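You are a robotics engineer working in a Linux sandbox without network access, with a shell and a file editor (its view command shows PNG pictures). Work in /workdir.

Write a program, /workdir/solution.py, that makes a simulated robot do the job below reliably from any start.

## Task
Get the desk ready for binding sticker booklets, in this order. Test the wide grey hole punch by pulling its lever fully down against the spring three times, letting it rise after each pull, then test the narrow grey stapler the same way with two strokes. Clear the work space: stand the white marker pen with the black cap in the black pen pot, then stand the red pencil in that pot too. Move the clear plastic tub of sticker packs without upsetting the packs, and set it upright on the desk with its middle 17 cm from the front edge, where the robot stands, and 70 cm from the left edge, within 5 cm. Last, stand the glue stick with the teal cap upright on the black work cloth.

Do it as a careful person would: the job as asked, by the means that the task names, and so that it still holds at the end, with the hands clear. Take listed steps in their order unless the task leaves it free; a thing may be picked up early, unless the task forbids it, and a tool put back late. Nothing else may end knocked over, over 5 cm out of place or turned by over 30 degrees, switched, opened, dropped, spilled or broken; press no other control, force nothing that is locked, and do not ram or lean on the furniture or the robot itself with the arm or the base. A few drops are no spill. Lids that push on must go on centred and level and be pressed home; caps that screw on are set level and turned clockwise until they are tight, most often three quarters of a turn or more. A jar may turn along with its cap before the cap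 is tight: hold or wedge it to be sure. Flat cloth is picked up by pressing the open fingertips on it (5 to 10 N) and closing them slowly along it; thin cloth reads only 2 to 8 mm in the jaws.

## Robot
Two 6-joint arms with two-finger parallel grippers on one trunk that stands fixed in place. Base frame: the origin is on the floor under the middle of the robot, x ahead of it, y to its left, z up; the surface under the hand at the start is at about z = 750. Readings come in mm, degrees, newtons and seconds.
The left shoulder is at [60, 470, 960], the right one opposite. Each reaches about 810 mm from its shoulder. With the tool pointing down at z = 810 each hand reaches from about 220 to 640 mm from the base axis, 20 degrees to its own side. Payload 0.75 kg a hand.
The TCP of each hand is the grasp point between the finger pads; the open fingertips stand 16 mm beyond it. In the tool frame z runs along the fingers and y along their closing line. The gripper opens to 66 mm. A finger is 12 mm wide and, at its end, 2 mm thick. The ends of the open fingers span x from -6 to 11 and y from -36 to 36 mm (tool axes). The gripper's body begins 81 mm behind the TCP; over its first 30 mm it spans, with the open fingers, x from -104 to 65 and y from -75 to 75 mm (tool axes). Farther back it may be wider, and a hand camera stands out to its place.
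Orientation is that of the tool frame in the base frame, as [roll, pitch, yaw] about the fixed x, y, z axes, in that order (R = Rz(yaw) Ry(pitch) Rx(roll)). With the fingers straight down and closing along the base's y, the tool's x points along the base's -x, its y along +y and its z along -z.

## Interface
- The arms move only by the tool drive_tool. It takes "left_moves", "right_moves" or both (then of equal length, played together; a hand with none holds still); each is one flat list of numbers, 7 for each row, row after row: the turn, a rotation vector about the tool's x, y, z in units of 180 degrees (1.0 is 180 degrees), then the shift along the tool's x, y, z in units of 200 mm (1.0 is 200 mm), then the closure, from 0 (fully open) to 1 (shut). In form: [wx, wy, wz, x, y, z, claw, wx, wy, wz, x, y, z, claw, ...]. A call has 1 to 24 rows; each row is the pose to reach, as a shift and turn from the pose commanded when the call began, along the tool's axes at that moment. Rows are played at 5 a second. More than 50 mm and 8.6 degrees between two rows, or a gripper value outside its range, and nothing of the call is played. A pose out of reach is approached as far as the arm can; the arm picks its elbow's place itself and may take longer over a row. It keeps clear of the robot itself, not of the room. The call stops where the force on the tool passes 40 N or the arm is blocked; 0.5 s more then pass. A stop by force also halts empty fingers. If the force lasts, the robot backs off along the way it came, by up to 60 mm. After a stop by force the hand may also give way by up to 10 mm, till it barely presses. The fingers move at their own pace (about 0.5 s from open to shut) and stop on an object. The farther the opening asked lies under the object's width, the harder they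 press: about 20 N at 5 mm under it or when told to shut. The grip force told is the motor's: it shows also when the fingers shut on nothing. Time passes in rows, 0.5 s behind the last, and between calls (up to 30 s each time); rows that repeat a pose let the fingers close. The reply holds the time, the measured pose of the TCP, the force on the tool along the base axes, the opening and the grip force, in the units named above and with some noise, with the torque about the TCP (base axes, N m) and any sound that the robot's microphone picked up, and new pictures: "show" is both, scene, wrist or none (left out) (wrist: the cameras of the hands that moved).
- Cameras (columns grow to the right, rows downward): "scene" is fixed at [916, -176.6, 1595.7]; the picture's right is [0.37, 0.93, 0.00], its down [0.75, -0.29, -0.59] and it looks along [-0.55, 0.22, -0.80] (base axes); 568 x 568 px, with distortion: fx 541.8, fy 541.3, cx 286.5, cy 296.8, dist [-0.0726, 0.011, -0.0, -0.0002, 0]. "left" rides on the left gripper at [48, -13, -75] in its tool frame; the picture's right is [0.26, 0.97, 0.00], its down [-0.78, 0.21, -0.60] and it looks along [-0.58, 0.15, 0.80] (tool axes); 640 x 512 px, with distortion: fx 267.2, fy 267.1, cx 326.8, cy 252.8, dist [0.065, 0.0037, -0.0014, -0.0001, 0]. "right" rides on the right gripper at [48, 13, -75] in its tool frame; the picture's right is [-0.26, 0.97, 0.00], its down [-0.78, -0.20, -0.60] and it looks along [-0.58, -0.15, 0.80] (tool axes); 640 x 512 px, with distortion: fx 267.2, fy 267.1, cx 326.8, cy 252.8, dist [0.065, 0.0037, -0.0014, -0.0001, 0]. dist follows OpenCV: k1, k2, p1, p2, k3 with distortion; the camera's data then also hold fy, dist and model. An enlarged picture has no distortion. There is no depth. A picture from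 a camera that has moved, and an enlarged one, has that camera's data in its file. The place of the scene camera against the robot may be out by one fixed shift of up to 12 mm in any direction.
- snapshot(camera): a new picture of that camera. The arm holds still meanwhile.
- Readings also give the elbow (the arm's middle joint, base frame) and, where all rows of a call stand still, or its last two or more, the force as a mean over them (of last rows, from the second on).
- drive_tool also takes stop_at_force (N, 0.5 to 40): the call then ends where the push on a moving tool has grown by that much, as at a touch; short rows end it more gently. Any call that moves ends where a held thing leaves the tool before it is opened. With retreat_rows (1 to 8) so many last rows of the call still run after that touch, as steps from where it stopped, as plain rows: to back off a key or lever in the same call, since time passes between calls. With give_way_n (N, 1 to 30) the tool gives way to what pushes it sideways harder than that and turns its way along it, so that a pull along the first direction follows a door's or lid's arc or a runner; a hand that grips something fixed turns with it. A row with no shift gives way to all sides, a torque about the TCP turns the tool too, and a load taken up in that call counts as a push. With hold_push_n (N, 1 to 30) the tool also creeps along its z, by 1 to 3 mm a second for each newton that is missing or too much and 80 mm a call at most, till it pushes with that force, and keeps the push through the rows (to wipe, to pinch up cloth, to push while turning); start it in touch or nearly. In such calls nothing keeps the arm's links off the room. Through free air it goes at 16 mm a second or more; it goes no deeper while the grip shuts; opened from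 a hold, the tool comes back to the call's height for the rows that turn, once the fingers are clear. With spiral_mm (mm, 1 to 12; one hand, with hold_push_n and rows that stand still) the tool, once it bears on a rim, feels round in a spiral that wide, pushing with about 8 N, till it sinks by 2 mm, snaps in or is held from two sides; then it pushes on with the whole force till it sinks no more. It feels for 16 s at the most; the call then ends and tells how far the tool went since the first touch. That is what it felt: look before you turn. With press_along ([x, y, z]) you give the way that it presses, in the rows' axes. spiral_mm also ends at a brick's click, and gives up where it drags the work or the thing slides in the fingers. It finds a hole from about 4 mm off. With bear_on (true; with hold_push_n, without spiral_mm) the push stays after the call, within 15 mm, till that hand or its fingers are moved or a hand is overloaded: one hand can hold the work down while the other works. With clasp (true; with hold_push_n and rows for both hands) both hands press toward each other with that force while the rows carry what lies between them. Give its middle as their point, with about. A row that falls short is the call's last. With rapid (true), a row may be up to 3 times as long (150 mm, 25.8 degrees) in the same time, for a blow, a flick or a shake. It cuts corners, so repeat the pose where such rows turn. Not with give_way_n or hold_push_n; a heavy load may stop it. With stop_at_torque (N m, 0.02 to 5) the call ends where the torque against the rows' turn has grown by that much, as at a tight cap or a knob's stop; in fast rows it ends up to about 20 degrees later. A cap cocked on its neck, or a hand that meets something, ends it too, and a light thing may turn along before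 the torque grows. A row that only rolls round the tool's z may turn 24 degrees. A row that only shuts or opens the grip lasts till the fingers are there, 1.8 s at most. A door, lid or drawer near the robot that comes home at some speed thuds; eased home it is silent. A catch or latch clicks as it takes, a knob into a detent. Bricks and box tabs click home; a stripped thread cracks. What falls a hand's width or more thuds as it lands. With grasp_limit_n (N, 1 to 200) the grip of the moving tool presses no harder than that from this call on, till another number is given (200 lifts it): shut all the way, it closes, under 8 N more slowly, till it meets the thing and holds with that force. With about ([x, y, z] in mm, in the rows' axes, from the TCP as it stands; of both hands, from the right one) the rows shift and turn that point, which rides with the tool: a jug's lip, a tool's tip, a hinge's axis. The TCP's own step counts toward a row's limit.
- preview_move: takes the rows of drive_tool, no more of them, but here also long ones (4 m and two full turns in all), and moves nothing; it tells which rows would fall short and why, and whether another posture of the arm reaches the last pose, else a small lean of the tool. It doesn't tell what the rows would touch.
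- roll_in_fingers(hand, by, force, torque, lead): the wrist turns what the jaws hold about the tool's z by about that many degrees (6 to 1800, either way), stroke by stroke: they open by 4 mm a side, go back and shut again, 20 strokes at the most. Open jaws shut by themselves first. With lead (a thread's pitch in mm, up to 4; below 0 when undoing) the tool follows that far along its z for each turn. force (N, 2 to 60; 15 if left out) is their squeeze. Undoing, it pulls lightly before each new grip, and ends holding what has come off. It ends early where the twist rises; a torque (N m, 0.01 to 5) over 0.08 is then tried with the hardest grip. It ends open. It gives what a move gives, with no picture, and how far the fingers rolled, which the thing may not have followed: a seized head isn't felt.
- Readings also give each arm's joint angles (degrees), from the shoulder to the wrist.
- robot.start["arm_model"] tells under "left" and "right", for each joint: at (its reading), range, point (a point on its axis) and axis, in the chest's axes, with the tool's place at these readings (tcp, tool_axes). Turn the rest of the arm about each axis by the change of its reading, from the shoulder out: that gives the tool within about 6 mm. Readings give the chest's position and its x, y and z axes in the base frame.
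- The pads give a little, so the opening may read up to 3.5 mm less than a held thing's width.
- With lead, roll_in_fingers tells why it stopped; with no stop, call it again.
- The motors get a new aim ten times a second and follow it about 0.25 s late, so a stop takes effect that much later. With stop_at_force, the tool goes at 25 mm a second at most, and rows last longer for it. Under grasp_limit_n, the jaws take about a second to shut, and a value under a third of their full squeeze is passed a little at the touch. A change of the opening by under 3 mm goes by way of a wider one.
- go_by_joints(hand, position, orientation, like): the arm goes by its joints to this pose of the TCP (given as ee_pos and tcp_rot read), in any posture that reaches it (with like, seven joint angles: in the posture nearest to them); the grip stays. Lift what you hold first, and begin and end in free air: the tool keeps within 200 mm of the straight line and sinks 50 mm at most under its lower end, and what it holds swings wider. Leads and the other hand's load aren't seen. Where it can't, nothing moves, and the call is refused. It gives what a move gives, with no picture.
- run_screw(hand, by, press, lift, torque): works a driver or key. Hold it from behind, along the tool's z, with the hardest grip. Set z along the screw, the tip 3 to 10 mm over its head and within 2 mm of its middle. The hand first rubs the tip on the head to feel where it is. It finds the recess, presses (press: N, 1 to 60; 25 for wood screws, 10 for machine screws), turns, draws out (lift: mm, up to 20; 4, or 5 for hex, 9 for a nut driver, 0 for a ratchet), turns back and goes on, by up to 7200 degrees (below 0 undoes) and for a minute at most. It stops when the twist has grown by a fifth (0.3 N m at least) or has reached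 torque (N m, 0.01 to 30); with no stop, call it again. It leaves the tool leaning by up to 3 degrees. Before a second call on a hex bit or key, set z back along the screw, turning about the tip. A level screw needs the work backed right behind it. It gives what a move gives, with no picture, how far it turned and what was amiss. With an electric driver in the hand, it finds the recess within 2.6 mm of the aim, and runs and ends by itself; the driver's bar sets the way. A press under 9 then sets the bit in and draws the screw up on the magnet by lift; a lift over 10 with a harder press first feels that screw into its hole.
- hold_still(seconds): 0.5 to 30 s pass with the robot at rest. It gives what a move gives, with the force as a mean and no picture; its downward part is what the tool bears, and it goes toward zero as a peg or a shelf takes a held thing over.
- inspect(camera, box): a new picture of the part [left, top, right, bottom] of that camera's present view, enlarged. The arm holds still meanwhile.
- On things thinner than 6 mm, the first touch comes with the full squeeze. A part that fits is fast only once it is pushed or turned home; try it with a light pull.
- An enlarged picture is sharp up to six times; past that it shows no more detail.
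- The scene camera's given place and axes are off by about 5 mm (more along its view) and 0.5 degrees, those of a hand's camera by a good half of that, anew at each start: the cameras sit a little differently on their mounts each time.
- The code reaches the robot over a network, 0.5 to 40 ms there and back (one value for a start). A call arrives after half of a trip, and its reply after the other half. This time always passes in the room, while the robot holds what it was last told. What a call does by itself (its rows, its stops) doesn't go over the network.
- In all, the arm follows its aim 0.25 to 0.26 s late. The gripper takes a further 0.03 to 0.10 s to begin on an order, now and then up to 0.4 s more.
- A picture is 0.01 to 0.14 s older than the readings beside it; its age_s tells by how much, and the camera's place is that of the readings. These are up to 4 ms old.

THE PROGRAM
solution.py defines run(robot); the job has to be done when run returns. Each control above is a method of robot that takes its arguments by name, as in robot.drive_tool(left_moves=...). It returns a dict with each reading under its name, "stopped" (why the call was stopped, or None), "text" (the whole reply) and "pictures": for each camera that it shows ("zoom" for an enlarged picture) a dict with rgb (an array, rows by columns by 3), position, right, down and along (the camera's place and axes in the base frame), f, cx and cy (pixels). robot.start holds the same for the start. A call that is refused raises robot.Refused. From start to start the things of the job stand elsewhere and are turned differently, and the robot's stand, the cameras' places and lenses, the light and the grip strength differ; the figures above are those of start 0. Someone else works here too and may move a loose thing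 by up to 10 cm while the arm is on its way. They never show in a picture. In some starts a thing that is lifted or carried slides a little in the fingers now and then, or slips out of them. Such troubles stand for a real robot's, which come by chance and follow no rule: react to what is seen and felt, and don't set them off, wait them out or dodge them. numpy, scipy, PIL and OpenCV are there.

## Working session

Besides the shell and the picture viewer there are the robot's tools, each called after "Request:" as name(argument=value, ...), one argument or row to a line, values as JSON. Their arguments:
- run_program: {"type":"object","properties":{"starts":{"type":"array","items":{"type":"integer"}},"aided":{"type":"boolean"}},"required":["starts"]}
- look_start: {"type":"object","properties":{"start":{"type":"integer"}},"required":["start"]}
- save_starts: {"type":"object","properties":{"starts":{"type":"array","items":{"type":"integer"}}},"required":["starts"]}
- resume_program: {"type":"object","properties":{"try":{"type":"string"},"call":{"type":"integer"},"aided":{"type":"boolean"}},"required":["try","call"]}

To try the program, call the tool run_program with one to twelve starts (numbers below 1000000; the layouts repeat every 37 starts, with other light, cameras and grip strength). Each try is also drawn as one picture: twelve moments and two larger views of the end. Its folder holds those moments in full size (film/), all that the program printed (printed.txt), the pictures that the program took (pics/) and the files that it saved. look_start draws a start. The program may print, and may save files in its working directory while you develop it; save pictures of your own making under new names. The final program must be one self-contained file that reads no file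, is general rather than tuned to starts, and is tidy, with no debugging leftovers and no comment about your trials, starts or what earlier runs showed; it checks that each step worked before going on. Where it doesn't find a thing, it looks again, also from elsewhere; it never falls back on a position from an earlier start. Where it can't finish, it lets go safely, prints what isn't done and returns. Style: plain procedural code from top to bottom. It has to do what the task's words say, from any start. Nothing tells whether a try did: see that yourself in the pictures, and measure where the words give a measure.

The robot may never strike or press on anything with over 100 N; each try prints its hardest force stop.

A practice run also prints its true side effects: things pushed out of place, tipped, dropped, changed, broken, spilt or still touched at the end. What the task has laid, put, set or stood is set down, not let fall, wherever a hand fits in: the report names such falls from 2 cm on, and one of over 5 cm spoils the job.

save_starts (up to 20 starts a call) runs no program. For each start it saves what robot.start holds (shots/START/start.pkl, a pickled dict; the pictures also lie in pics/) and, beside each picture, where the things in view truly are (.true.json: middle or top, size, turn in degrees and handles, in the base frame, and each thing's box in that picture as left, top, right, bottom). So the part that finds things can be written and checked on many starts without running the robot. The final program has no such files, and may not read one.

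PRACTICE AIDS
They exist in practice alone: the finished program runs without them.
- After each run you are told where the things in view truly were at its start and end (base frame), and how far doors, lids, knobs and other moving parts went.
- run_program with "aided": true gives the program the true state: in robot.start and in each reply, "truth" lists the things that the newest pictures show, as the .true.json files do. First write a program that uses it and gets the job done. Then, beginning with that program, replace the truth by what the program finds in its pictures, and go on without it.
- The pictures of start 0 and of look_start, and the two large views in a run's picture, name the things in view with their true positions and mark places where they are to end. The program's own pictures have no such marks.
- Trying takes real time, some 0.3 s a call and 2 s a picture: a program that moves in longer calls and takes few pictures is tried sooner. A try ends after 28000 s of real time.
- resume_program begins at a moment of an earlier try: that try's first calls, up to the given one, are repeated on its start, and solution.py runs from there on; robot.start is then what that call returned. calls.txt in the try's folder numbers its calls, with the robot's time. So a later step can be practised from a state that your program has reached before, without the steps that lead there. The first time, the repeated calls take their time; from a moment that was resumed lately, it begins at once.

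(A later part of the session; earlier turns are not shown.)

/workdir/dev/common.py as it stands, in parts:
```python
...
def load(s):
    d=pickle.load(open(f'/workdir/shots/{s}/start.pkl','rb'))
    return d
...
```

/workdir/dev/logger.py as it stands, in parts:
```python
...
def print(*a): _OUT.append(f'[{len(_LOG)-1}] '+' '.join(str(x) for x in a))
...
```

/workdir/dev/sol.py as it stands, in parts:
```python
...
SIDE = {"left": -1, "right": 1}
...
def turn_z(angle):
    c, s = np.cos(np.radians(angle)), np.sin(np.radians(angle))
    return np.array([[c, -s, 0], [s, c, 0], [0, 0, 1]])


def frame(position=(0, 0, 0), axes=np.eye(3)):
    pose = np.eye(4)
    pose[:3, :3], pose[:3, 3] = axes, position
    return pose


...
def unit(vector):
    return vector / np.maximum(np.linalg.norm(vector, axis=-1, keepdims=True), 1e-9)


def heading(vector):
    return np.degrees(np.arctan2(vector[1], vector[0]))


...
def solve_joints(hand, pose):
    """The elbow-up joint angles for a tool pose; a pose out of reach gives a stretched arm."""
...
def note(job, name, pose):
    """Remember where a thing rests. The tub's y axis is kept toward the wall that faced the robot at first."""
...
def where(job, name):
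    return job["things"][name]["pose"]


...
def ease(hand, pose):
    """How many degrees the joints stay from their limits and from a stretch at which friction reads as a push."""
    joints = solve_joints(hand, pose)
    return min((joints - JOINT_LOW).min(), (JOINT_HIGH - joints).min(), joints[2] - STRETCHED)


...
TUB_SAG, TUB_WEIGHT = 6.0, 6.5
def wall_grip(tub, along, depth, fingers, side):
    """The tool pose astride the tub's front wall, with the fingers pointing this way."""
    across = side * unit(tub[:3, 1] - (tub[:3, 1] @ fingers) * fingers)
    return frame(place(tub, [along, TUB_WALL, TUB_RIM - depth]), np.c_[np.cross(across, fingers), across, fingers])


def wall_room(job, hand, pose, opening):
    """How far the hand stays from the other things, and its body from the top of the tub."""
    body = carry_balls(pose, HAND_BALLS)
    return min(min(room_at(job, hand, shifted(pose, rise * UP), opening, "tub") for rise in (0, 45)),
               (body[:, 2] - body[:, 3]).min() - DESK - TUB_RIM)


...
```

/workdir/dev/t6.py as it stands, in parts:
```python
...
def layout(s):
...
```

```bash
cd /workdir/dev; cat o.sh calls.py pics.py; tail -30 ../runs/014_start34/out.txt; python3 calls.py 014_start34 left 262 280 "glue stick" | tail -50
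```

```text
#!/bin/sh
# o.sh DIR [lo hi]
awk -v lo=${2:-0} -v hi=${3:-99999} '{n=substr($1,2)+0; if(n>=lo&&n<=hi) print}' /workdir/runs/$1/out.txt | grep -v "^\[[0-9]*\] pen \|TRUE p\|TRUE m" | sed 's/array(//g; s/np.float64//g; s/\])/]/g; s/  */ /g; s/\(\.[0-9][0-9]\)[0-9]*/\1/g' | cut -c1-170
from ds import *
import pickle
d,h,lo,hi=sys.argv[1],sys.argv[2],int(sys.argv[3]),int(sys.argv[4]); L=pickle.load(open(f'/workdir/runs/{d}/log.pkl','rb'))
job=new_job(R0(L[0])); set_errors(job,L[0]['errors'])
for e in L[lo:hi+1]:
    if 'left_ee_pos' in e:
        job['reading']=e; p=true_pose(job,h); nx=L[min(e['n']+1,len(L)-1)]
        tr=[(t['centre'],t.get('tilt')) for t in e.get('truth',[]) if t['name'] in sys.argv[5:]]
        print(e['n'],'%.1f'%e['clock'],'/'.join([s for s in e['stack'] if s not in('play','follow','run','attempt')][-2:]),p[:3,3],'aim',nx['aim'][h][:3,3]-e[h+'_ee_pos'],'j3',round(read_joints(job,h)[2]),'w',e[h+'_gripper_width'],'F',e[h+'_ft_force'],(e['stopped'] or '')[:75],*tr)
from common import *
import sys
d=sys.argv[1]; L=runlog(d); sc=float(sys.argv[2]); cols=int(sys.argv[3]); want=[]
for a in sys.argv[4:]:
    lo,_,hi=a.partition('-'); want+=range(int(lo),int(hi or lo)+1)
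ims=[]
for e in L:
    if e['n'] in want:
        for c,p in e['pictures'].items():
            im=cv2.resize(p['rgb'],None,fx=sc,fy=sc,interpolation=cv2.INTER_AREA); cv2.putText(im,str(e['n']),(3,14),0,.5,(255,255,0),1); ims.append(im)
save('a.png',sheet(ims,cols))
[214] way left 16 35 839 gap 4 [34 32 31 35 39 37 33 31 29 26 21 19 20 20 20 20 21 17 14 10 13 15 19 21 20 21 20 21 22 25 27 28 28 27 25 25] end 13.528446534167204 120 reach 534
[219] fit ['tub'] [563.9 100.6 750. ] 40 [0.85, 0.45, 0.47, 0.85]
[219] last look tub (array([ 0. ,  0. , -0.1]), array([ 0., -0.,  0.]))
[221] take tub (array([-0. , -0.1,  0.1]), array([ 0.5, -1.8,  0.8])) 2.3 [-2.4, 1.7, 6.8]
[223] lifted [-2.6  0.6 -8.9] [1.2, 0.9, -15.3]
[223]    TRUE sticker tub [559.0, 99.0, 787.0] yaw -139.0 tilt 3 [749.0, 824.0]
[226] carry [-1.  -0.4  0.3] [510.7 111.9 767.6] 100.54797464062474 2.9
[226]    TRUE sticker tub [509.0, 107.0, 794.0] yaw -79.0 tilt 4 [754.0, 833.0]
[228] carry [-1.1  0.3 -3. ] [434.4 232.6 764. ] 125.3065088233363 2.9
[228]    TRUE sticker tub [434.0, 227.0, 790.0] yaw -54.0 tilt 5 [751.0, 830.0]
[230] carry [-0.5 -0.1 -0.8] [324.3 272.1 766.2] 161.00235744468512 2.9
[230]    TRUE sticker tub [327.0, 267.0, 792.0] yaw -19.0 tilt 5 [752.0, 833.0]
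[234] down (array([ 0.1, -0.4, -0.3]), array([-0.6,  0.1, -0.2])) [-4.1, 5.0, 3.3]
[234]    TRUE sticker tub [328.0, 266.0, 783.0] yaw -19.0 tilt 0 [750.0, 816.0]
[234]    TRUE glue stick [334.0, -239.0, 798.0] yaw 48.0 tilt 0 [750.0, 847.0]
[241] fit ['tub'] [326.8 270.  750. ] 161 [0.82, 0.46, 0.44, 0.82]
[241] off [ 9.7 11.1  0. ]
[241]    TRUE sticker tub [328.0, 266.0, 783.0] yaw -19.0 tilt 0 [750.0, 816.0]
[245] fit ['glue stick'] [ 333.  -235.6  798.5] 0 [0.78, 0.77, 0.54, 0.78]
[245]    TRUE glue stick [334.0, -239.0, 798.0] yaw 48.0 tilt 0 [750.0, 847.0]
[250] fit ['glue stick'] [ 335.1 -235.9  798.5] 0 [0.65, 0.43, 0.32, 0.65]
[259] fit ['glue stick'] [ 335.3 -236.3  798.5] 0 [0.64, 0.41, 0.31, 0.64]
[259] last look glue stick (array([0., 0., 0.]), array([ 0. , -0.4, -0.2]))
[261] take glue stick (array([0.1, 0.1, 0.1]), array([-0.7, -1.5,  0.7])) 23.3 [5.9, 5.2, 10.6]
[270] down (array([ 0.1, -0.4, -0. ]), array([-1.7,  0. , -1.1])) [-3.2, -0.2, 7.0]
[270]    TRUE sticker tub [328.0, 266.0, 783.0] yaw -19.0 tilt 0 [750.0, 816.0]
[270]    TRUE glue stick [485.0, -367.0, 799.0] yaw 47.0 tilt 0 [750.0, 847.0]
[276] fit ['glue stick'] [ 534.6 -368.1  798.5] 0 [0.75, 0.64, 0.53, 0.0]
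[276]    TRUE glue stick [524.0, -358.0, 763.0] yaw -45.0 tilt 90 [748.0, 778.0]
[276] All done.
262 525.1 lift/move [ 278.3  624.1 1051.9] aim [-0.3 -0.4  4.4] j3 111 w 22.6 F [3.7, 1.2, -0.9]  ([334.0, -241.0, 821.0], 0)
263 528.7 carry/travel [ 278.3  624.1 1052. ] aim [-0.3 -0.4  4.3] j3 111 w 22.6 F [2.8, 2.5, -1.0]  ([481.0, -366.0, 813.0], 1)
264 530.0 travel/settle [ 278.3  624.1 1052.1] aim [-0.3 -0.4  4.2] j3 111 w 22.6 F [2.6, 1.8, -0.8]  ([481.0, -367.0, 811.0], 0)
265 531.3 travel/settle [ 278.2  624.1 1052.2] aim [-0.2 -0.4  4.1] j3 111 w 22.6 F [2.5, 1.9, 0.5]  ([482.0, -368.0, 814.0], 1)
266 532.7 travel/settle [ 278.2  624.1 1052.2] aim [-0.2 -0.4  4.1] j3 111 w 22.6 F [1.8, 0.3, -0.5]  ([484.0, -367.0, 818.0], 0)
267 534.4 touch_down/move [ 278.1  623.9 1052.3] aim [-0.1 -0.2  4. ] j3 111 w 22.6 F [3.0, 2.4, -0.1]  ([486.0, -367.0, 812.0], 1)
268 536.1 touch_down/move [ 278.1  623.9 1052.4] aim [-0.1 -0.2  3.9] j3 111 w 22.6 F [2.7, 1.3, -0.3]  ([485.0, -366.0, 806.0], 0)
269 537.9 touch_down/move [ 278.1  623.9 1052.4] aim [-0.1 -0.2  3.9] j3 111 w 22.6 F [3.3, 2.1, -0.1]  ([485.0, -366.0, 799.0], 0)
270 539.2 set_down/move [ 278.   623.9 1052.5] aim [ 0.  -0.2  3.8] j3 111 w 22.6 F [2.0, 2.0, 0.2]  ([485.0, -367.0, 799.0], 0)
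271 541.4 set_down/set_fingers [ 278.   623.9 1052.6] aim [ 0.  -0.2  3.7] j3 111 w 22.6 F [1.9, 1.4, -0.7]  ([524.0, -358.0, 763.0], 90)
272 543.1 release/set_fingers [ 278.   623.9 1052.6] aim [ 0.  -0.2  3.7] j3 111 w 22.6 F [1.8, 1.7, 0.6]  ([524.0, -358.0, 763.0], 90)
273 545.5 release/move [ 278.   623.9 1052.7] aim [ 0.  -0.2  3.6] j3 111 w 22.6 F [1.2, 1.3, -1.0]  ([524.0, -358.0, 763.0], 90)
274 550.1 park/travel [ 278.   623.9 1052.8] aim [ 0.  -0.2  3.5] j3 111 w 22.6 F [1.7, 1.1, -0.5]  ([524.0, -358.0, 763.0], 90)
```

```bash
cd /workdir/dev; tail -40 ../runs/014_start26/out.txt | cut -c1-220
```

```text
[233]    TRUE pencil [522.0, 141.0, 839.0] yaw 21.0 tilt 96 [753.0, 925.0]
[233] pencil top [ 12.  -43.9 148. ] 0.75
[238] fit ['tub'] [ 638.7 -121.2  750. ] 45 [0.82, 0.48, 0.35, 0.82]
[238] off [ 317.1 -168.3    0. ]
[238]    TRUE sticker tub [639.0, -123.0, 783.0] yaw -135.0 tilt 0 [750.0, 816.0]
[242] fit ['tub'] [ 639.3 -121.2  750. ] 45 [0.74, 0.4, 0.31, 0.74]
[247] fit ['tub'] [ 639.2 -121.2  750. ] 45 [0.66, 0.45, 0.35, 0.66]
[247] last look tub (array([0. , 0. , 0.1]), array([-0.,  0.,  0.]))
[249] pulled [-98.1  19.3   0. ] [-79.8  13.1   0. ] 2.2060480161367195 None [15.8, 14.1, -7.0]
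[255] fit ['tub'] [ 572.7 -109.3  750. ] 38 [0.75, 0.5, 0.46, 0.75]
[258] fit ['tub'] [ 572.7 -109.1  750. ] 38 [0.76, 0.37, 0.45, 0.76]
[262] fit ['tub'] [ 572.8 -109.5  750. ] 38 [0.77, 0.48, 0.36, 0.77]
[262] last look tub (array([ 0. ,  0. , -0.1]), array([-0.2, -0.3,  0. ]))
[264] pulled [-42.8  55.4   0. ] [-29.7  38.5   0. ] 1.6578882443139946 None [-13.0, -20.9, 4.4]
[273] fit ['tub'] [542.9 -68.3 750. ] 36 [0.75, 0.41, 0.34, 0.75]
[280] fit ['tub'] [542.7 -68.4 750. ] 36 [0.77, 0.39, 0.43, 0.77]
[280] last look tub (array([ 0. ,  0. , -0.1]), array([-0.3, -0. ,  0. ]))
[282] pulled [-40.9  56.8   0. ] [-30.2  41.3   0. ] 4.49223260312715 None [13.9, -16.2, -6.9]
[284] Trouble: no hand gets at the tub.
[289] fit ['tub'] [511.1 -23.6 750. ] 34 [0.91, 0.51, 0.46, 0.91]
[289] off [189.4 -70.7   0. ]
[289]    TRUE sticker tub [511.0, -24.0, 783.0] yaw -146.0 tilt 0 [750.0, 816.0]
[289] Trouble: no hand gets at the tub.
[292] fit ['tub'] [511.1 -23.6 750. ] 34 [0.89, 0.5, 0.45, 0.89]
[292] off [189.4 -70.7   0. ]
[292]    TRUE sticker tub [511.0, -24.0, 783.0] yaw -146.0 tilt 0 [750.0, 816.0]
[292] Trouble: no hand gets at the tub.
[295] fit ['tub'] [511.1 -23.6 750. ] 34 [0.89, 0.5, 0.45, 0.89]
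[295] off [189.4 -70.7   0. ]
[295]    TRUE sticker tub [511.0, -24.0, 783.0] yaw -146.0 tilt 0 [750.0, 816.0]
[295] Trouble: no hand gets at the tub.
[298] fit ['tub'] [511.1 -23.6 750. ] 34 [0.89, 0.5, 0.45, 0.89]
[298] off [189.4 -70.7   0. ]
[298]    TRUE sticker tub [511.0, -24.0, 783.0] yaw -146.0 tilt 0 [750.0, 816.0]
[298] Trouble: no hand gets at the tub.
[301] fit ['tub'] [511.1 -23.6 750. ] 34 [0.89, 0.5, 0.45, 0.89]
[301] off [189.4 -70.7   0. ]
[301]    TRUE sticker tub [511.0, -24.0, 783.0] yaw -146.0 tilt 0 [750.0, 816.0]
[301] Trouble: no hand gets at the tub.
[301] Not done: moving the tub, standing the glue stick on the cloth.
```

```bash
cd /workdir/dev; python3 calls.py 014_start34 right 258 274 "glue stick"; python3 - <<'E'
import pickle
L=pickle.load(open('/workdir/runs/014_start34/log.pkl','rb'))
for n in (270,271,272): print(n,L[n]['text'][:900]); print(L[n]['kw'])
for t in L[270]['truth']:
    if 'cloth' in t['name'] or 'glue' in t['name']: print(t)
E
```

```text
260 522.1 take/move [ 336.8 -236.2  825.4] aim [-3.2 -4.2 -7.1] j3 117 w 50.1 F [2.4, 0.1, 5.0]  ([334.0, -239.0, 798.0], 0)
261 523.4 take/set_fingers [ 336.6 -236.5  824.3] aim [-3.  -3.9 -6.1] j3 117 w 23.3 F [5.9, 5.2, 10.6]  ([334.0, -240.0, 798.0], 0)
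262 525.1 lift/move [ 335.5 -237.3  847.6] aim [4.6 2.3 9.9] j3 116 w 23.3 F [0.6, 1.2, -10.7]  ([334.0, -241.0, 821.0], 0)
263 528.7 carry/travel [ 483.6 -363.1  841. ] aim [-1.1 -3.5 -4.9] j3 97 w 23.3 F [2.8, -0.5, 5.3]  ([481.0, -366.0, 813.0], 1)
264 530.0 travel/settle [ 483.5 -364.   839. ] aim [ 4.3 -3.2 13.1] j3 97 w 23.3 F [13.4, 3.9, -4.8]  ([481.0, -367.0, 811.0], 0)
265 531.3 travel/settle [ 484.8 -364.8  842.1] aim [ 6.8 -2.5 17.2] j3 96 w 23.3 F [0.3, 1.0, -10.8]  ([482.0, -368.0, 814.0], 1)
266 532.7 travel/settle [ 486.5 -364.2  845.9] aim [ 4.4 -2.2 14.5] j3 96 w 23.3 F [12.5, 2.8, -5.6]  ([484.0, -367.0, 818.0], 0)
267 534.4 touch_down/move [ 488.3 -363.7  840. ] aim [-2.  -4.  -3.8] j3 97 w 23.3 F [2.3, 1.7, 5.8]  ([486.0, -367.0, 812.0], 1)
268 536.1 touch_down/move [ 487.4 -362.8  833.5] aim [-2.  -2.7 -4.1] j3 97 w 23.3 F [2.7, 0.7, 5.9]  ([485.0, -366.0, 806.0], 0)
269 537.9 touch_down/move [ 486.9 -363.3  826.9] aim [-1.4 -4.6 -4.4] j3 97 w 23.3 F [1.0, 0.5, 5.3]  ([485.0, -366.0, 799.0], 0)
270 539.2 set_down/move [ 486.8 -363.4  826.4] aim [-2.3 -4.8 -6.1] j3 97 w 23.3 F [-3.2, -0.2, 7.0]  ([485.0, -367.0, 799.0], 0)
271 541.4 set_down/set_fingers [ 486.8 -363.2  826.6] aim [-2.3 -5.  -6.3] j3 97 w 29.5 F [4.9, 1.2, 1.2]  ([524.0, -358.0, 763.0], 90)
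272 543.1 release/set_fingers [ 486.8 -363.   826.5] aim [-2.2 -5.2 -6.2] j3 97 w 49.7 F [4.5, 1.1, 1.0]  ([524.0, -358.0, 763.0], 90)
273 545.5 release/move [ 486.9 -364.4  888. ] aim [ 5.2 -2.4 15.5] j3 94 w 49.7 F [2.9, 1.6, -7.9]  ([524.0, -358.0, 763.0], 90)
274 550.1 park/travel [ 276.4 -629.6 1050. ] aim [-2.2  3.   8.7] j3 110 w 49.7 F [7.5, -4.2, 1.7]  ([524.0, -358.0, 763.0], 90)
270 clock: 539.2
left_ee_pos: [284.0, 620.2, 1051.8]
left_tcp_rot: [-175.7, 1.9, -141.1]
left_ft_force: [2.0, 2.0, 0.2]
left_wrist_torque: [0.05, -0.02, 0.02]
left_gripper_width: 22.6
left_grasp_force: 0.1
left_joint angles: [-37.0, -18.3, 0.0, 110.7, 4.2, 85.5, 1.5]
left_elbow: [31.2, 445.9, 1261.8]
right_ee_pos: [487.5, -364.0, 823.7]
right_tcp_rot: [-179.0, 0.2, -139.8]
right_ft_force: [-3.2, -0.2, 7.0]
right_wrist_torque: [0.0, -0.12, -0.04]
right_gripper_width: 23.3
right_grasp_force: 24.9
right_joint angles: [14.3, 28.1, 0.0, 97.3, -1.0, 54.1, -25.4]
right_elbow: [249.2, -423.8, 1200.3]
right joints allow a turn about the tool's z of: [200.0, -150.0]
chest position: [0.1, 0.0, 960.0]
chest axes: [[1.0, 0.0, 0.0001], [0.0, 1.0, -0.0001], [-0.0001, 0.0001, 1.0]]
{'right_moves': [-0.00026079885637408213, -0.002125796061040254, 0.0004292142686331957, -0.0090016935098204, -0.0006061531436910172, -0.007909675871900959, 1.0, -0.0004156209244198232, 3.822025614389042e-05, 0.00043849929932132474, -0.00023252964466131232, 0.0008884211747806603, 0.003760351319450592, 1.0, -0.000669728754656395, 0.0013468829826964327, 0.00042871920448162075, 0.004861487424175692, 0.0022781362230858805, 0.0112160668107947, 1.0, -0.0006697287546563947, 0.0013468829826964331, 0.00042871920448161197, 0.004861487424175408, 0.002278136223085312, 0.011216066810794132, 1.0]}
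271 clock: 541.4
left_ee_pos: [284.0, 620.2, 1051.9]
left_tcp_rot: [-175.7, 2.0, -141.1]
left_ft_force: [1.9, 1.4, -0.7]
left_mean force: [1.81, 1.39, -0.33]
left_wrist_torque: [0.01, 0.03, 0.04]
left_gripper_width: 22.6
left_grasp_force: 0.0
left_joint angles: [-37.0, -18.3, 0.0, 110.7, 4.2, 85.5, 1.5]
left_elbow: [31.2, 445.9, 1261.8]
right_ee_pos: [487.5, -363.8, 823.9]
right_tcp_rot: [-179.1, 0.3, -139.8]
right_ft_force: [4.9, 1.2, 1.2]
right_mean force: [4.63, 1.13, 0.97]
right_wrist_torque: [-0.17, 0.23, 0.0]
right_gripper_width: 29.5
right_grasp_force: 0.0
right_joint angles: [14.3, 28.0, 0.0, 97.3, -0.9, 54.0, -25.5]
right_elbow: [249.2, -423.8, 1200.3]
right joints allow a turn about the tool's z of: [200.0, -150.0]
chest position: [0.1, -0.1, 960.0]
chest axes: [[1.0, 0.0, 0.0], [0.0, 1.0, 0.0], [0.0, 0.0, 1.0]]
{'right_moves': [-4.962780379225968e-19, 2.3015893755696376e-19, -3.946548754406068e-18, -5.684341886080802e-16, 0.0, -1.1368683772161603e-15, 0.5454545454545454, -4.962780379225968e-19, 2.3015893755696376e-19, -3.946548754406068e-18, -5.684341886080802e-16, 0.0, -1.1368683772161603e-15, 0.5454545454545454, -4.962780379225968e-19, 2.3015893755696376e-19, -3.946548754406068e-18, -5.684341886080802e-16, 0.0, -1.1368683772161603e-15, 0.5454545454545454]}
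272 clock: 543.1
left_ee_pos: [284.0, 620.2, 1051.9]
left_tcp_rot: [-175.7, 2.0, -141.1]
left_ft_force: [1.8, 1.7, 0.6]
left_mean force: [2.11, 1.25, -0.03]
left_wrist_torque: [0.02, -0.02, 0.02]
left_gripper_width: 22.6
left_grasp_force: 0.0
left_joint angles: [-37.0, -18.3, 0.0, 110.7, 4.2, 85.5, 1.5]
left_elbow: [31.2, 445.9, 1261.8]
right_ee_pos: [487.4, -363.6, 823.8]
right_tcp_rot: [-179.2, 0.4, -139.8]
right_ft_force: [4.5, 1.1, 1.0]
right_mean force: [4.75, 1.4, 0.54]
right_wrist_torque: [-0.16, 0.23, 0.06]
right_gripper_width: 49.7
right_grasp_force: 0.0
right_joint angles: [14.3, 28.0, 0.0, 97.3, -0.8, 54.0, -25.5]
right_elbow: [249.2, -423.8, 1200.3]
right joints allow a turn about the tool's z of: [200.0, -150.0]
chest position: [0.1, -0.1, 960.0]
chest axes: [[1.0, 0.0, 0.0], [0.0, 1.0, 0.0], [0.0, 0.0, 1.0]]
{'right_moves': [-4.962780379225968e-19, 2.3015893755696376e-19, -3.946548754406068e-18, -6.394884621840901e-16, 5.684341886080802e-16, -1.1368683772161603e-15, 0.24242424242424243, -4.962780379225968e-19, 2.3015893755696376e-19, -3.946548754406068e-18, -6.394884621840901e-16, 5.684341886080802e-16, -1.1368683772161603e-15, 0.24242424242424243, -4.962780379225968e-19, 2.3015893755696376e-19, -3.946548754406068e-18, -6.394884621840901e-16, 5.684341886080802e-16, -1.1368683772161603e-15, 0.24242424242424243]}
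{'name': 'glue stick', 'centre': [485.0, -367.0, 799.0], 'size': [25.0, 24.0, 97.0], 'yaw': 47.0, 'tilt': 0, 'foot_top_z': [750.0, 847.0]}
{'name': 'work cloth', 'centre': [567.0, -239.0, 751.0], 'corners': [[690.0, -45.0, 751.0], [428.0, -23.0, 753.0], [428.0, -424.0, 754.0], [692.0, -443.0, 751.0]], 'top_z': 755.0}
{'name': 'mini glue bottle', 'centre': [728.0, -83.0, 761.0], 'size': [53.0, 13.0, 13.0], 'yaw': -156.0, 'tilt': 0, 'foot_top_z': [755.0, 768.0]}
```

```bash
cd /workdir/dev; ls ../runs/014_start34/film; python3 pics.py 014_start34 0.8 3 245 259 276
```

```text
00_0s.png
01_16s.png
02_55s.png
03_84s.png
04_144s.png
05_177s.png
06_235s.png
07_297s.png
08_363s.png
09_422s.png
10_497s.png
11_550s.png
```

View /workdir/viz/a.png

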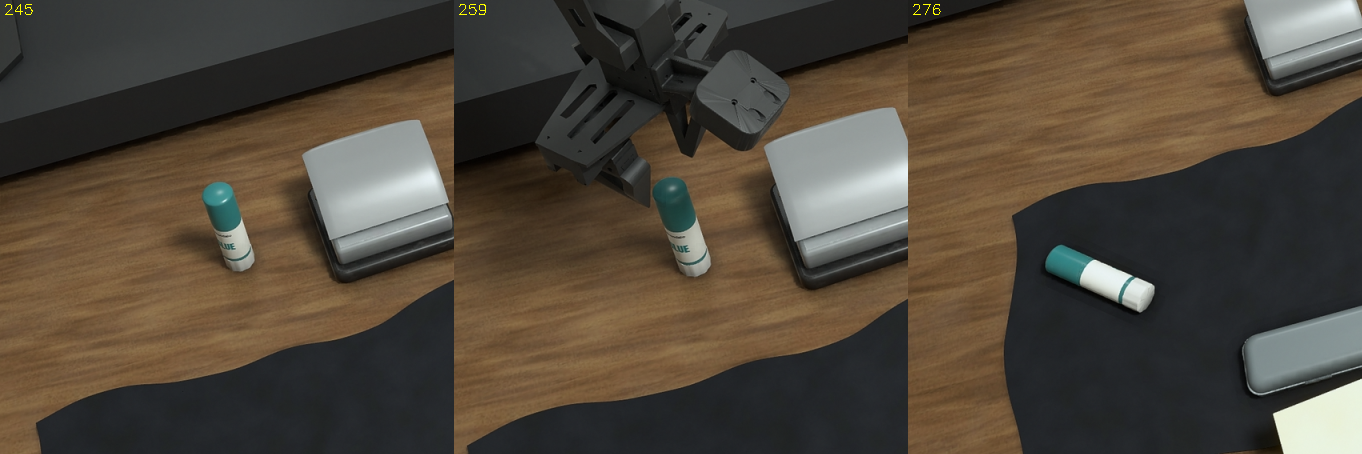

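```bash
cd /workdir/runs; for d in 01[0-4]_*; do [ -f $d/out.txt ] && { echo $d $(grep -A2 "\] down " $d/out.txt | tail -3 | grep -v tub | sed 's/array//g; s/  */ /g' | cut -c1-120) "|| end" $(grep "TRUE glue" $d/out.txt | tail -1| sed 's/  */ /g'); }; done | grep "glue" | cut -c1-260
```

```text
010_start1 [172] down (([ 0.2, -0. , -0.4]), ([-0.4, -0.7, -0.8])) [4.1, 0.1, 6.5] [172] TRUE glue stick [486.0, -364.0, 804.0] yaw -87.0 tilt 11 [753.0, 854.0] || end [178] TRUE glue stick [489.0, -355.0, 800.0] yaw -88.0 tilt 0 [751.0, 848.0]
010_start2 [145] down (([-0.1, 0.1, 0.4]), ([-0.2, -0.6, 1.1])) [3.0, 1.9, 5.2] [145] TRUE glue stick [432.0, -315.0, 806.0] yaw -45.0 tilt 8 [756.0, 856.0] || end [151] TRUE glue stick [428.0, -321.0, 800.0] yaw -54.0 tilt 0 [751.0, 848.0]
010_start6 [298] down (([ 0.1, -0.1, -0.2]), ([-0.4, -0.5, -1.6])) [5.9, -1.5, 9.3] [298] TRUE glue stick [481.0, -563.0, 800.0] yaw -84.0 tilt 4 [750.0, 849.0] || end [304] TRUE glue stick [478.0, -562.0, 800.0] yaw -74.0 tilt 1 [751.0, 849.0]
011_start0 [114] down (([-0.1, -0.1, -0.1]), ([-0.1, 0.9, 0.2])) [3.6, -3.5, -6.2] [114] TRUE glue stick [332.0, -181.0, 798.0] yaw 101.0 tilt 0 [750.0, 847.0] || end [114] TRUE glue stick [332.0, -181.0, 798.0] yaw 101.0 tilt 0 [750.0, 847.0]
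011_start14 [251] down (([ 0.3, -0.1, -0. ]), ([-3.4, -0.3, -0.2])) [0.2, -0.9, 6.5] [251] TRUE glue stick [485.0, -364.0, 799.0] yaw -126.0 tilt 1 [750.0, 848.0] || end [257] TRUE glue stick [483.0, -364.0, 800.0] yaw -126.0 tilt 0 [751.0, 848.0]
011_start22 [257] down (([ 0.3, -0.6, -0. ]), ([-1.2, -1.3, -0.3])) [-1.7, -0.7, 3.6] [257] TRUE glue stick [486.0, -367.0, 801.0] yaw 128.0 tilt 1 [752.0, 849.0] || end [263] TRUE glue stick [487.0, -368.0, 800.0] yaw 128.0 tilt 0 [751.0, 848.0]
011_start26 [123] down (([-0. , 0.2, 0.2]), ([ 1.5, 0.3, -2.3])) [-2.3, -1.5, 9.5] [123] TRUE glue stick [383.0, -419.0, 798.0] yaw -64.0 tilt 0 [750.0, 847.0] || end [123] TRUE glue stick [383.0, -419.0, 798.0] yaw -64.0 tilt 0 [750.0, 847.0]
011_start31 [245] down (([ 0.1, -0.2, 0.1]), ([-1.4, 0.3, 0.2])) [-8.5, -0.8, 5.1] [245] TRUE glue stick [482.0, -365.0, 800.0] yaw -142.0 tilt 1 [751.0, 848.0] || end [251] TRUE glue stick [481.0, -365.0, 800.0] yaw -149.0 tilt 0 [751.0, 848.0]
011_start5 [355] down (([ 0.2, -0.1, -0.1]), ([-0.6, -0.5, 0.8])) [12.2, 1.7, -2.2] [355] TRUE glue stick [435.0, -415.0, 800.0] yaw 53.0 tilt 0 [751.0, 848.0] || end [361] TRUE glue stick [435.0, -416.0, 800.0] yaw 53.0 tilt 0 [751.0, 848.0]
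011_start6 [328] down (([ 0.2, 0. , -0.2]), ([-0. , -0.8, -0. ])) [6.1, -1.7, 11.6] [328] TRUE glue stick [486.0, -570.0, 799.0] yaw 159.0 tilt 1 [750.0, 848.0] || end [334] TRUE glue stick [482.0, -568.0, 800.0] yaw 148.0 tilt 4 [751.0, 850.0]
011_start9 [310] down (([-0.5, 0.1, 0.2]), ([-0.5, 2. , -0.4])) [3.1, 1.0, 5.7] [310] TRUE glue stick [478.0, -367.0, 799.0] yaw -58.0 tilt 1 [751.0, 848.0] || end [316] TRUE glue stick [477.0, -367.0, 800.0] yaw -58.0 tilt 0 [751.0, 848.0]
013_start0 [37] down (([-1.8, 1.1, 0.3]), ([ 3.8, 9.4, -26.2])) [-4.0, 3.6, 10.6] [37] TRUE glue stick [332.0, -181.0, 798.0] yaw 101.0 tilt 0 [750.0, 847.0] || end [37] TRUE glue stick [332.0, -181.0, 798.0] yaw 101.0 tilt 0 [750.0, 847.0]
014_start0 [417] down (([-0. , -0.4, 0.1]), ([-1.9, 0.4, -1. ])) [3.1, 2.3, 8.7] [417] TRUE glue stick [483.0, -314.0, 799.0] yaw 99.0 tilt 1 [750.0, 848.0] || end [423] TRUE glue stick [483.0, -313.0, 800.0] yaw 100.0 tilt 0 [751.0, 848.0]
014_start25 [165] down (([-0.1, 0. , -0.2]), ([ 0.5, -0.3, -0.7])) [2.5, -2.4, 11.5] [165] TRUE glue stick [379.0, -241.0, 798.0] yaw -37.0 tilt 0 [750.0, 847.0] || end [165] TRUE glue stick [379.0, -241.0, 798.0] yaw -37.0 tilt 0 [750.0, 847.0]
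014_start26 [188] down (([-0.3, -0.1, -0.2]), ([-0. , 1.1, 0.2])) [-5.6, 9.1, 4.0] [188] TRUE glue stick [383.0, -419.0, 798.0] yaw -64.0 tilt 0 [750.0, 847.0] || end [188] TRUE glue stick [383.0, -419.0, 798.0] yaw -64.0 tilt 0 [750.0, 847.0]
014_start32 [300] down (([-0.4, -0. , -0.1]), ([-0.1, 1.8, 0. ])) [3.4, 2.6, 10.3] [300] TRUE glue stick [448.0, -303.0, 799.0] yaw 58.0 tilt 1 [751.0, 848.0] || end [306] TRUE glue stick [445.0, -302.0, 800.0] yaw 60.0 tilt 0 [751.0, 848.0]
014_start34 [270] down (([ 0.1, -0.4, -0. ]), ([-1.7, 0. , -1.1])) [-3.2, -0.2, 7.0] [270] TRUE glue stick [485.0, -367.0, 799.0] yaw 47.0 tilt 0 [750.0, 847.0] || end [276] TRUE glue stick [524.0, -358.0, 763.0] yaw -45.0 tilt 90 [748.0, 778.0]
014_start4 [278] down (([-0.1, 0.2, 0. ]), ([-0.3, -0.5, 0. ])) [10.6, 2.6, -3.8] [278] TRUE glue stick [480.0, -365.0, 800.0] yaw 40.0 tilt 1 [751.0, 849.0] || end [284] TRUE glue stick [478.0, -365.0, 800.0] yaw 40.0 tilt 0 [751.0, 848.0]
```

```bash
cd /workdir/dev; cat t10.py | head -30; cat > t20.py <<'E'
from t10 import *
job=layout(26); job['tub_goal']=np.r_[job['goal'],750]
for n in('marker','pencil'): del job['things'][n]
note(job,'tub',where(job,'tub')); b=where(job,'tub')@frame((0,-185,0)); job['keep_out']=[(*b[:2,3],heading(b[:2,0]),220,100,0,860)]
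for n,t in job['things'].items(): print(n,np.round(t['block']))
for pos,yaw in(((639,-121),45),((573,-109),38),((543,-68),36),((511,-24),34)):
  note(job,'tub',frame((*pos,750),turn_z(yaw))); tub=where(job,'tub'); print(pos)
  for hand in SIDE:
    for side in(1,-1):
        row=[]
        for lean in range(-30,31,10):
                fingers = unit(tub[:3, :3] @ np.tan(np.radians([lean, -TUB_SAG, -45])))
                pose = wall_grip(tub, 0, 34, fingers, side)
                row.append('%4d/%4d'%(wall_room(job, hand, pose, 26),ease(hand,pose)))
        print(hand,side,*row, solve_joints(hand,pose).round())
E
python3 t20.py
```

```text
from t6 import *
def draw(job,s):
    im=np.full((300,330,3),235,np.uint8); k=.3
    px=lambda p:(int((750-p[1])*k),int((900-p[0])*k))
    def blk(b,c):
        P=place(frame((b[0],b[1],0),turn_z(b[2])),outline(b[3],b[4],b[5],0)); cv2.polylines(im,[np.int32([px(p) for p in P])],True,c,1)
    for b in ROBOT_BLOCKS: blk(b,(0,0,0))
    for n,t in job['things'].items(): blk(t['block'],{'tub':(0,0,255),'pen pot':(200,0,0)}.get(n,(90,90,90)))
    cv2.circle(im,px(job['goal']),15,(0,160,0),1); cv2.putText(im,str(s),(3,14),0,.5,(0,0,0),1)
    return im
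if __name__=='__main__':
    save('a.png',sheet([draw(layout(s),s) for s in range(20)],5))
    for s in range(37):
        j=layout(s); g=j['goal']; print(s,g,where(j,'tub')[:2,3]-g,where(j,'pen pot')[:2,3]-g,where(j,'stapler')[:2,3]-g,round(heading(where(j,'tub')[:2,0])),round(heading(where(j,'stapler')[:2,0])),where(j,'glue stick')[:2,3]-where(j,'hole punch')[:2,3])
hole punch [ 340. -310. -180.   46.   51.    7.  826.]
stapler [ 360. -130.   90.   66.   10.   10.  810.]
glue stick [ 383. -419.    0.    0.    0.   13.  847.]
pen pot [552. 153.   0.   0.   0.  45. 926.]
tub [ 639. -123.   45.   89.   54.   21.  822.]
(639, -121)
left 1  -99/ -46  -99/ -46  -99/ -46  -99/ -46  -99/ -46  -99/ -46  -99/ -46 [ 53.  79.  11. -30.  89.  97.]
left -1  -99/ -46  -99/ -46  -99/ -46  -99/ -46  -99/ -46  -99/ -46  -99/ -46 [ 53.  79.  11. -30.  89. -83.]
right 1  -99/ -46  -99/ -46  -99/ -46  -99/ -46  -99/ -46  -99/ -22    0/  -2 [38. 57. 56. -3. 37. -4.]
right -1  -99/ -46  -99/ -46  -99/ -46  -99/ -46  -99/ -46  -99/ -22  -99/  -6 [ 38.  57.  56.  -3.  37. 176.]
(573, -109)
left 1  -99/ -46  -99/ -46  -99/ -46  -99/ -46  -99/ -46  -99/ -46  -99/ -46 [ 56.  79.  11. -30.  87.  94.]
left -1  -99/ -46  -99/ -46  -99/ -46  -99/ -46  -99/ -46  -99/ -46  -99/ -46 [ 56.  79.  11. -30.  87. -86.]
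right 1  -99/ -46  -99/ -46  -99/ -46  -99/ -46  -99/ -25   13/  -2    0/  11 [ 44.  51.  69. -16.  32.  19.]
right -1  -99/ -46  -99/ -46  -99/ -46  -99/ -46  -99/ -25   15/  -2   -6/   8 [  44.   51.   69.  -16.   32. -161.]
(543, -68)
left 1  -99/ -46  -99/ -46  -99/ -46  -99/ -46  -99/ -46  -99/ -46  -99/ -46 [ 56.  79.  11. -30.  85.  92.]
left -1  -99/ -46  -99/ -46  -99/ -46  -99/ -46  -99/ -46  -99/ -46  -99/ -46 [ 56.  79.  11. -30.  85. -88.]
right 1  -99/ -46  -99/ -46  -99/ -46  -99/ -46  -99/ -46   13/  -9    0/   5 [ 50.  53.  64. -21.  37.  29.]
right -1  -99/ -46  -99/ -46  -99/ -46  -99/ -46  -99/ -46   15/  -9   -6/   5 [  50.   53.   64.  -21.   37. -151.]
(511, -24)
left 1  -99/ -36  -99/ -22  -31/ -15  -16/ -10    1/  -8   13/  -7    0/  -7 [ 56.  60.  51. -33.  67. 101.]
left -1  -99/ -36  -99/ -22   14/ -15   27/ -10   32/  -8   15/  -7   -6/  -7 [ 56.  60.  51. -33.  67. -79.]
right 1  -99/ -46  -99/ -46  -99/ -46  -99/ -46  -99/ -46  -99/ -23    0/  -3 [ 56.  58.  54. -23.  44.  36.]
right -1  -99/ -46  -99/ -46  -99/ -46  -99/ -46  -99/ -46  -99/ -23   -6/  -3 [  56.   58.   54.  -23.   44. -144.]
```

```bash
cd /workdir/runs; for d in 01[0-4]_*; do [ -f $d/out.txt ] && grep -h "fit \['tub'\]\|pulled" $d/out.txt | awk -v d=$d '/pulled/{print d, prev; print "    ",$0; f=1; next} {if(f){print "    ",$0; f=0}; prev=$0}'; done | sed 's/\[[0-9., ]*\]$//; s/  */ /g; s/\(\.[0-9]\)[0-9]*/\1/g' | cut -c1-130
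```

```text
010_start1 [99] fit ['tub'] [640.6 73.3 750. ] 45 
 [104] pulled [-76. 38.7 0. ] 6.0 None [14.8, -10.8, -8.2]
 [110] fit ['tub'] [571.8 106.3 750. ] 42 
010_start6 [195] fit ['tub'] [ 646. -123.1 750. ] 45 
 [201] pulled [-80.8 15.6 0. ] 4.4 None [16.0, 13.5, -6.9]
 [207] fit ['tub'] [ 585.2 -111.8 750. ] 38 
011_start0 [222] fit ['tub'] [632.2 124.7 750. ] 45 
 [227] pulled [-89.2 45.3 0. ] [-74.9 38.6 0. ] 5.4 None [15.1, -8.0, -7.2]
 [233] fit ['tub'] [554.9 161.6 750. ] 43 
011_start14 [191] fit ['tub'] [640. 78.7 750. ] 45 
 [196] pulled [-116.6 57.5 0. ] [-100.5 51.4 0. ] 6.0 None [14.1, -9.3, -6.9]
 [202] fit ['tub'] [537.1 128. 750. ] 44 
011_start22 [197] fit ['tub'] [643.6 80.6 750. ] 45 
 [201] pulled [-89.7 44.2 0. ] [-75.4 36.9 0. ] 3.8 None [16.4, -10.2, -6.5]
 [207] fit ['tub'] [566.1 117.9 750. ] 42 
011_start31 [184] fit ['tub'] [642. 76.4 750. ] 45 
 [191] pulled [-89.4 44.9 0. ] [-73.3 37.9 0. ] 4.4 None [15.1, -10.2, -6.5]
 [197] fit ['tub'] [569.4 115.7 750. ] 42 
011_start5 [293] fit ['tub'] [587.4 24.7 750. ] 45 
 [299] pulled [-116.3 58.2 0. ] [-100.4 51. 0. ] 5.1 None [12.0, -11.7, -5.6]
 [305] fit ['tub'] [486.4 76.5 750. ] 44 
011_start6 [265] fit ['tub'] [ 646.3 -123.7 750. ] 45 
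 [270] pulled [-98. 19.7 0. ] [-80.2 15.4 0. ] 2.6 None [14.0, 11.3, -8.7]
 [276] fit ['tub'] [ 575.7 -111.8 750. ] 38 
011_start9 [241] fit ['tub'] [637.2 76.1 750. ] 45 
 [248] pulled [-98.2 19.1 0. ] [-81.3 16.5 0. ] 2.7 None [13.4, -12.8, -7.3]
 [254] fit ['tub'] [569.5 94. 750. ] 37 
014_start0 [357] fit ['tub'] [632.7 124. 750. ] 45 
 [359] pulled [-89.2 45.3 0. ] [-74.2 36.6 0. ] 5.6 None [13.7, -9.0, -6.8]
 [365] fit ['tub'] [557.3 160.2 750. ] 43 
014_start26 [247] fit ['tub'] [ 639.2 -121.2 750. ] 45 
 [249] pulled [-98.1 19.3 0. ] [-79.8 13.1 0. ] 2.2 None [15.8, 14.1, -7.0]
 [255] fit ['tub'] [ 572.7 -109.3 750. ] 38 
014_start26 [262] fit ['tub'] [ 572.8 -109.5 750. ] 38 
 [264] pulled [-42.8 55.4 0. ] [-29.7 38.5 0. ] 1.6 None [-13.0, -20.9, 4.4]
 [273] fit ['tub'] [542.9 -68.3 750. ] 36 
014_start26 [280] fit ['tub'] [542.7 -68.4 750. ] 36 
 [282] pulled [-40.9 56.8 0. ] [-30.2 41.3 0. ] 4.4 None [13.9, -16.2, -6.9]
 [289] fit ['tub'] [511.1 -23.6 750. ] 34 
014_start32 [242] fit ['tub'] [589.4 78.3 750. ] 45 
 [244] pulled [-116.4 57.8 0. ] [-100.7 50.2 0. ] 4.6 None [13.1, -8.8, -7.8]
 [250] fit ['tub'] [489.1 129.3 750. ] 44 
014_start34 [205] fit ['tub'] [640.1 82.3 750. ] 46 
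 [207] pulled [-98.2 18.7 0. ] [-81.3 17.1 0. ] 5.5 None [14.5, -13.1, -7.0]
 [214] fit ['tub'] [563.8 100.6 750. ] 40 
014_start4 [218] fit ['tub'] [639.1 75.3 750. ] 45 
 [220] pulled [-89.5 44.6 0. ] [-74.6 37.2 0. ] 5.4 None [13.8, -9.7, -7.0]
 [226] fit ['tub'] [562. 111.6 750. ] 42 
```

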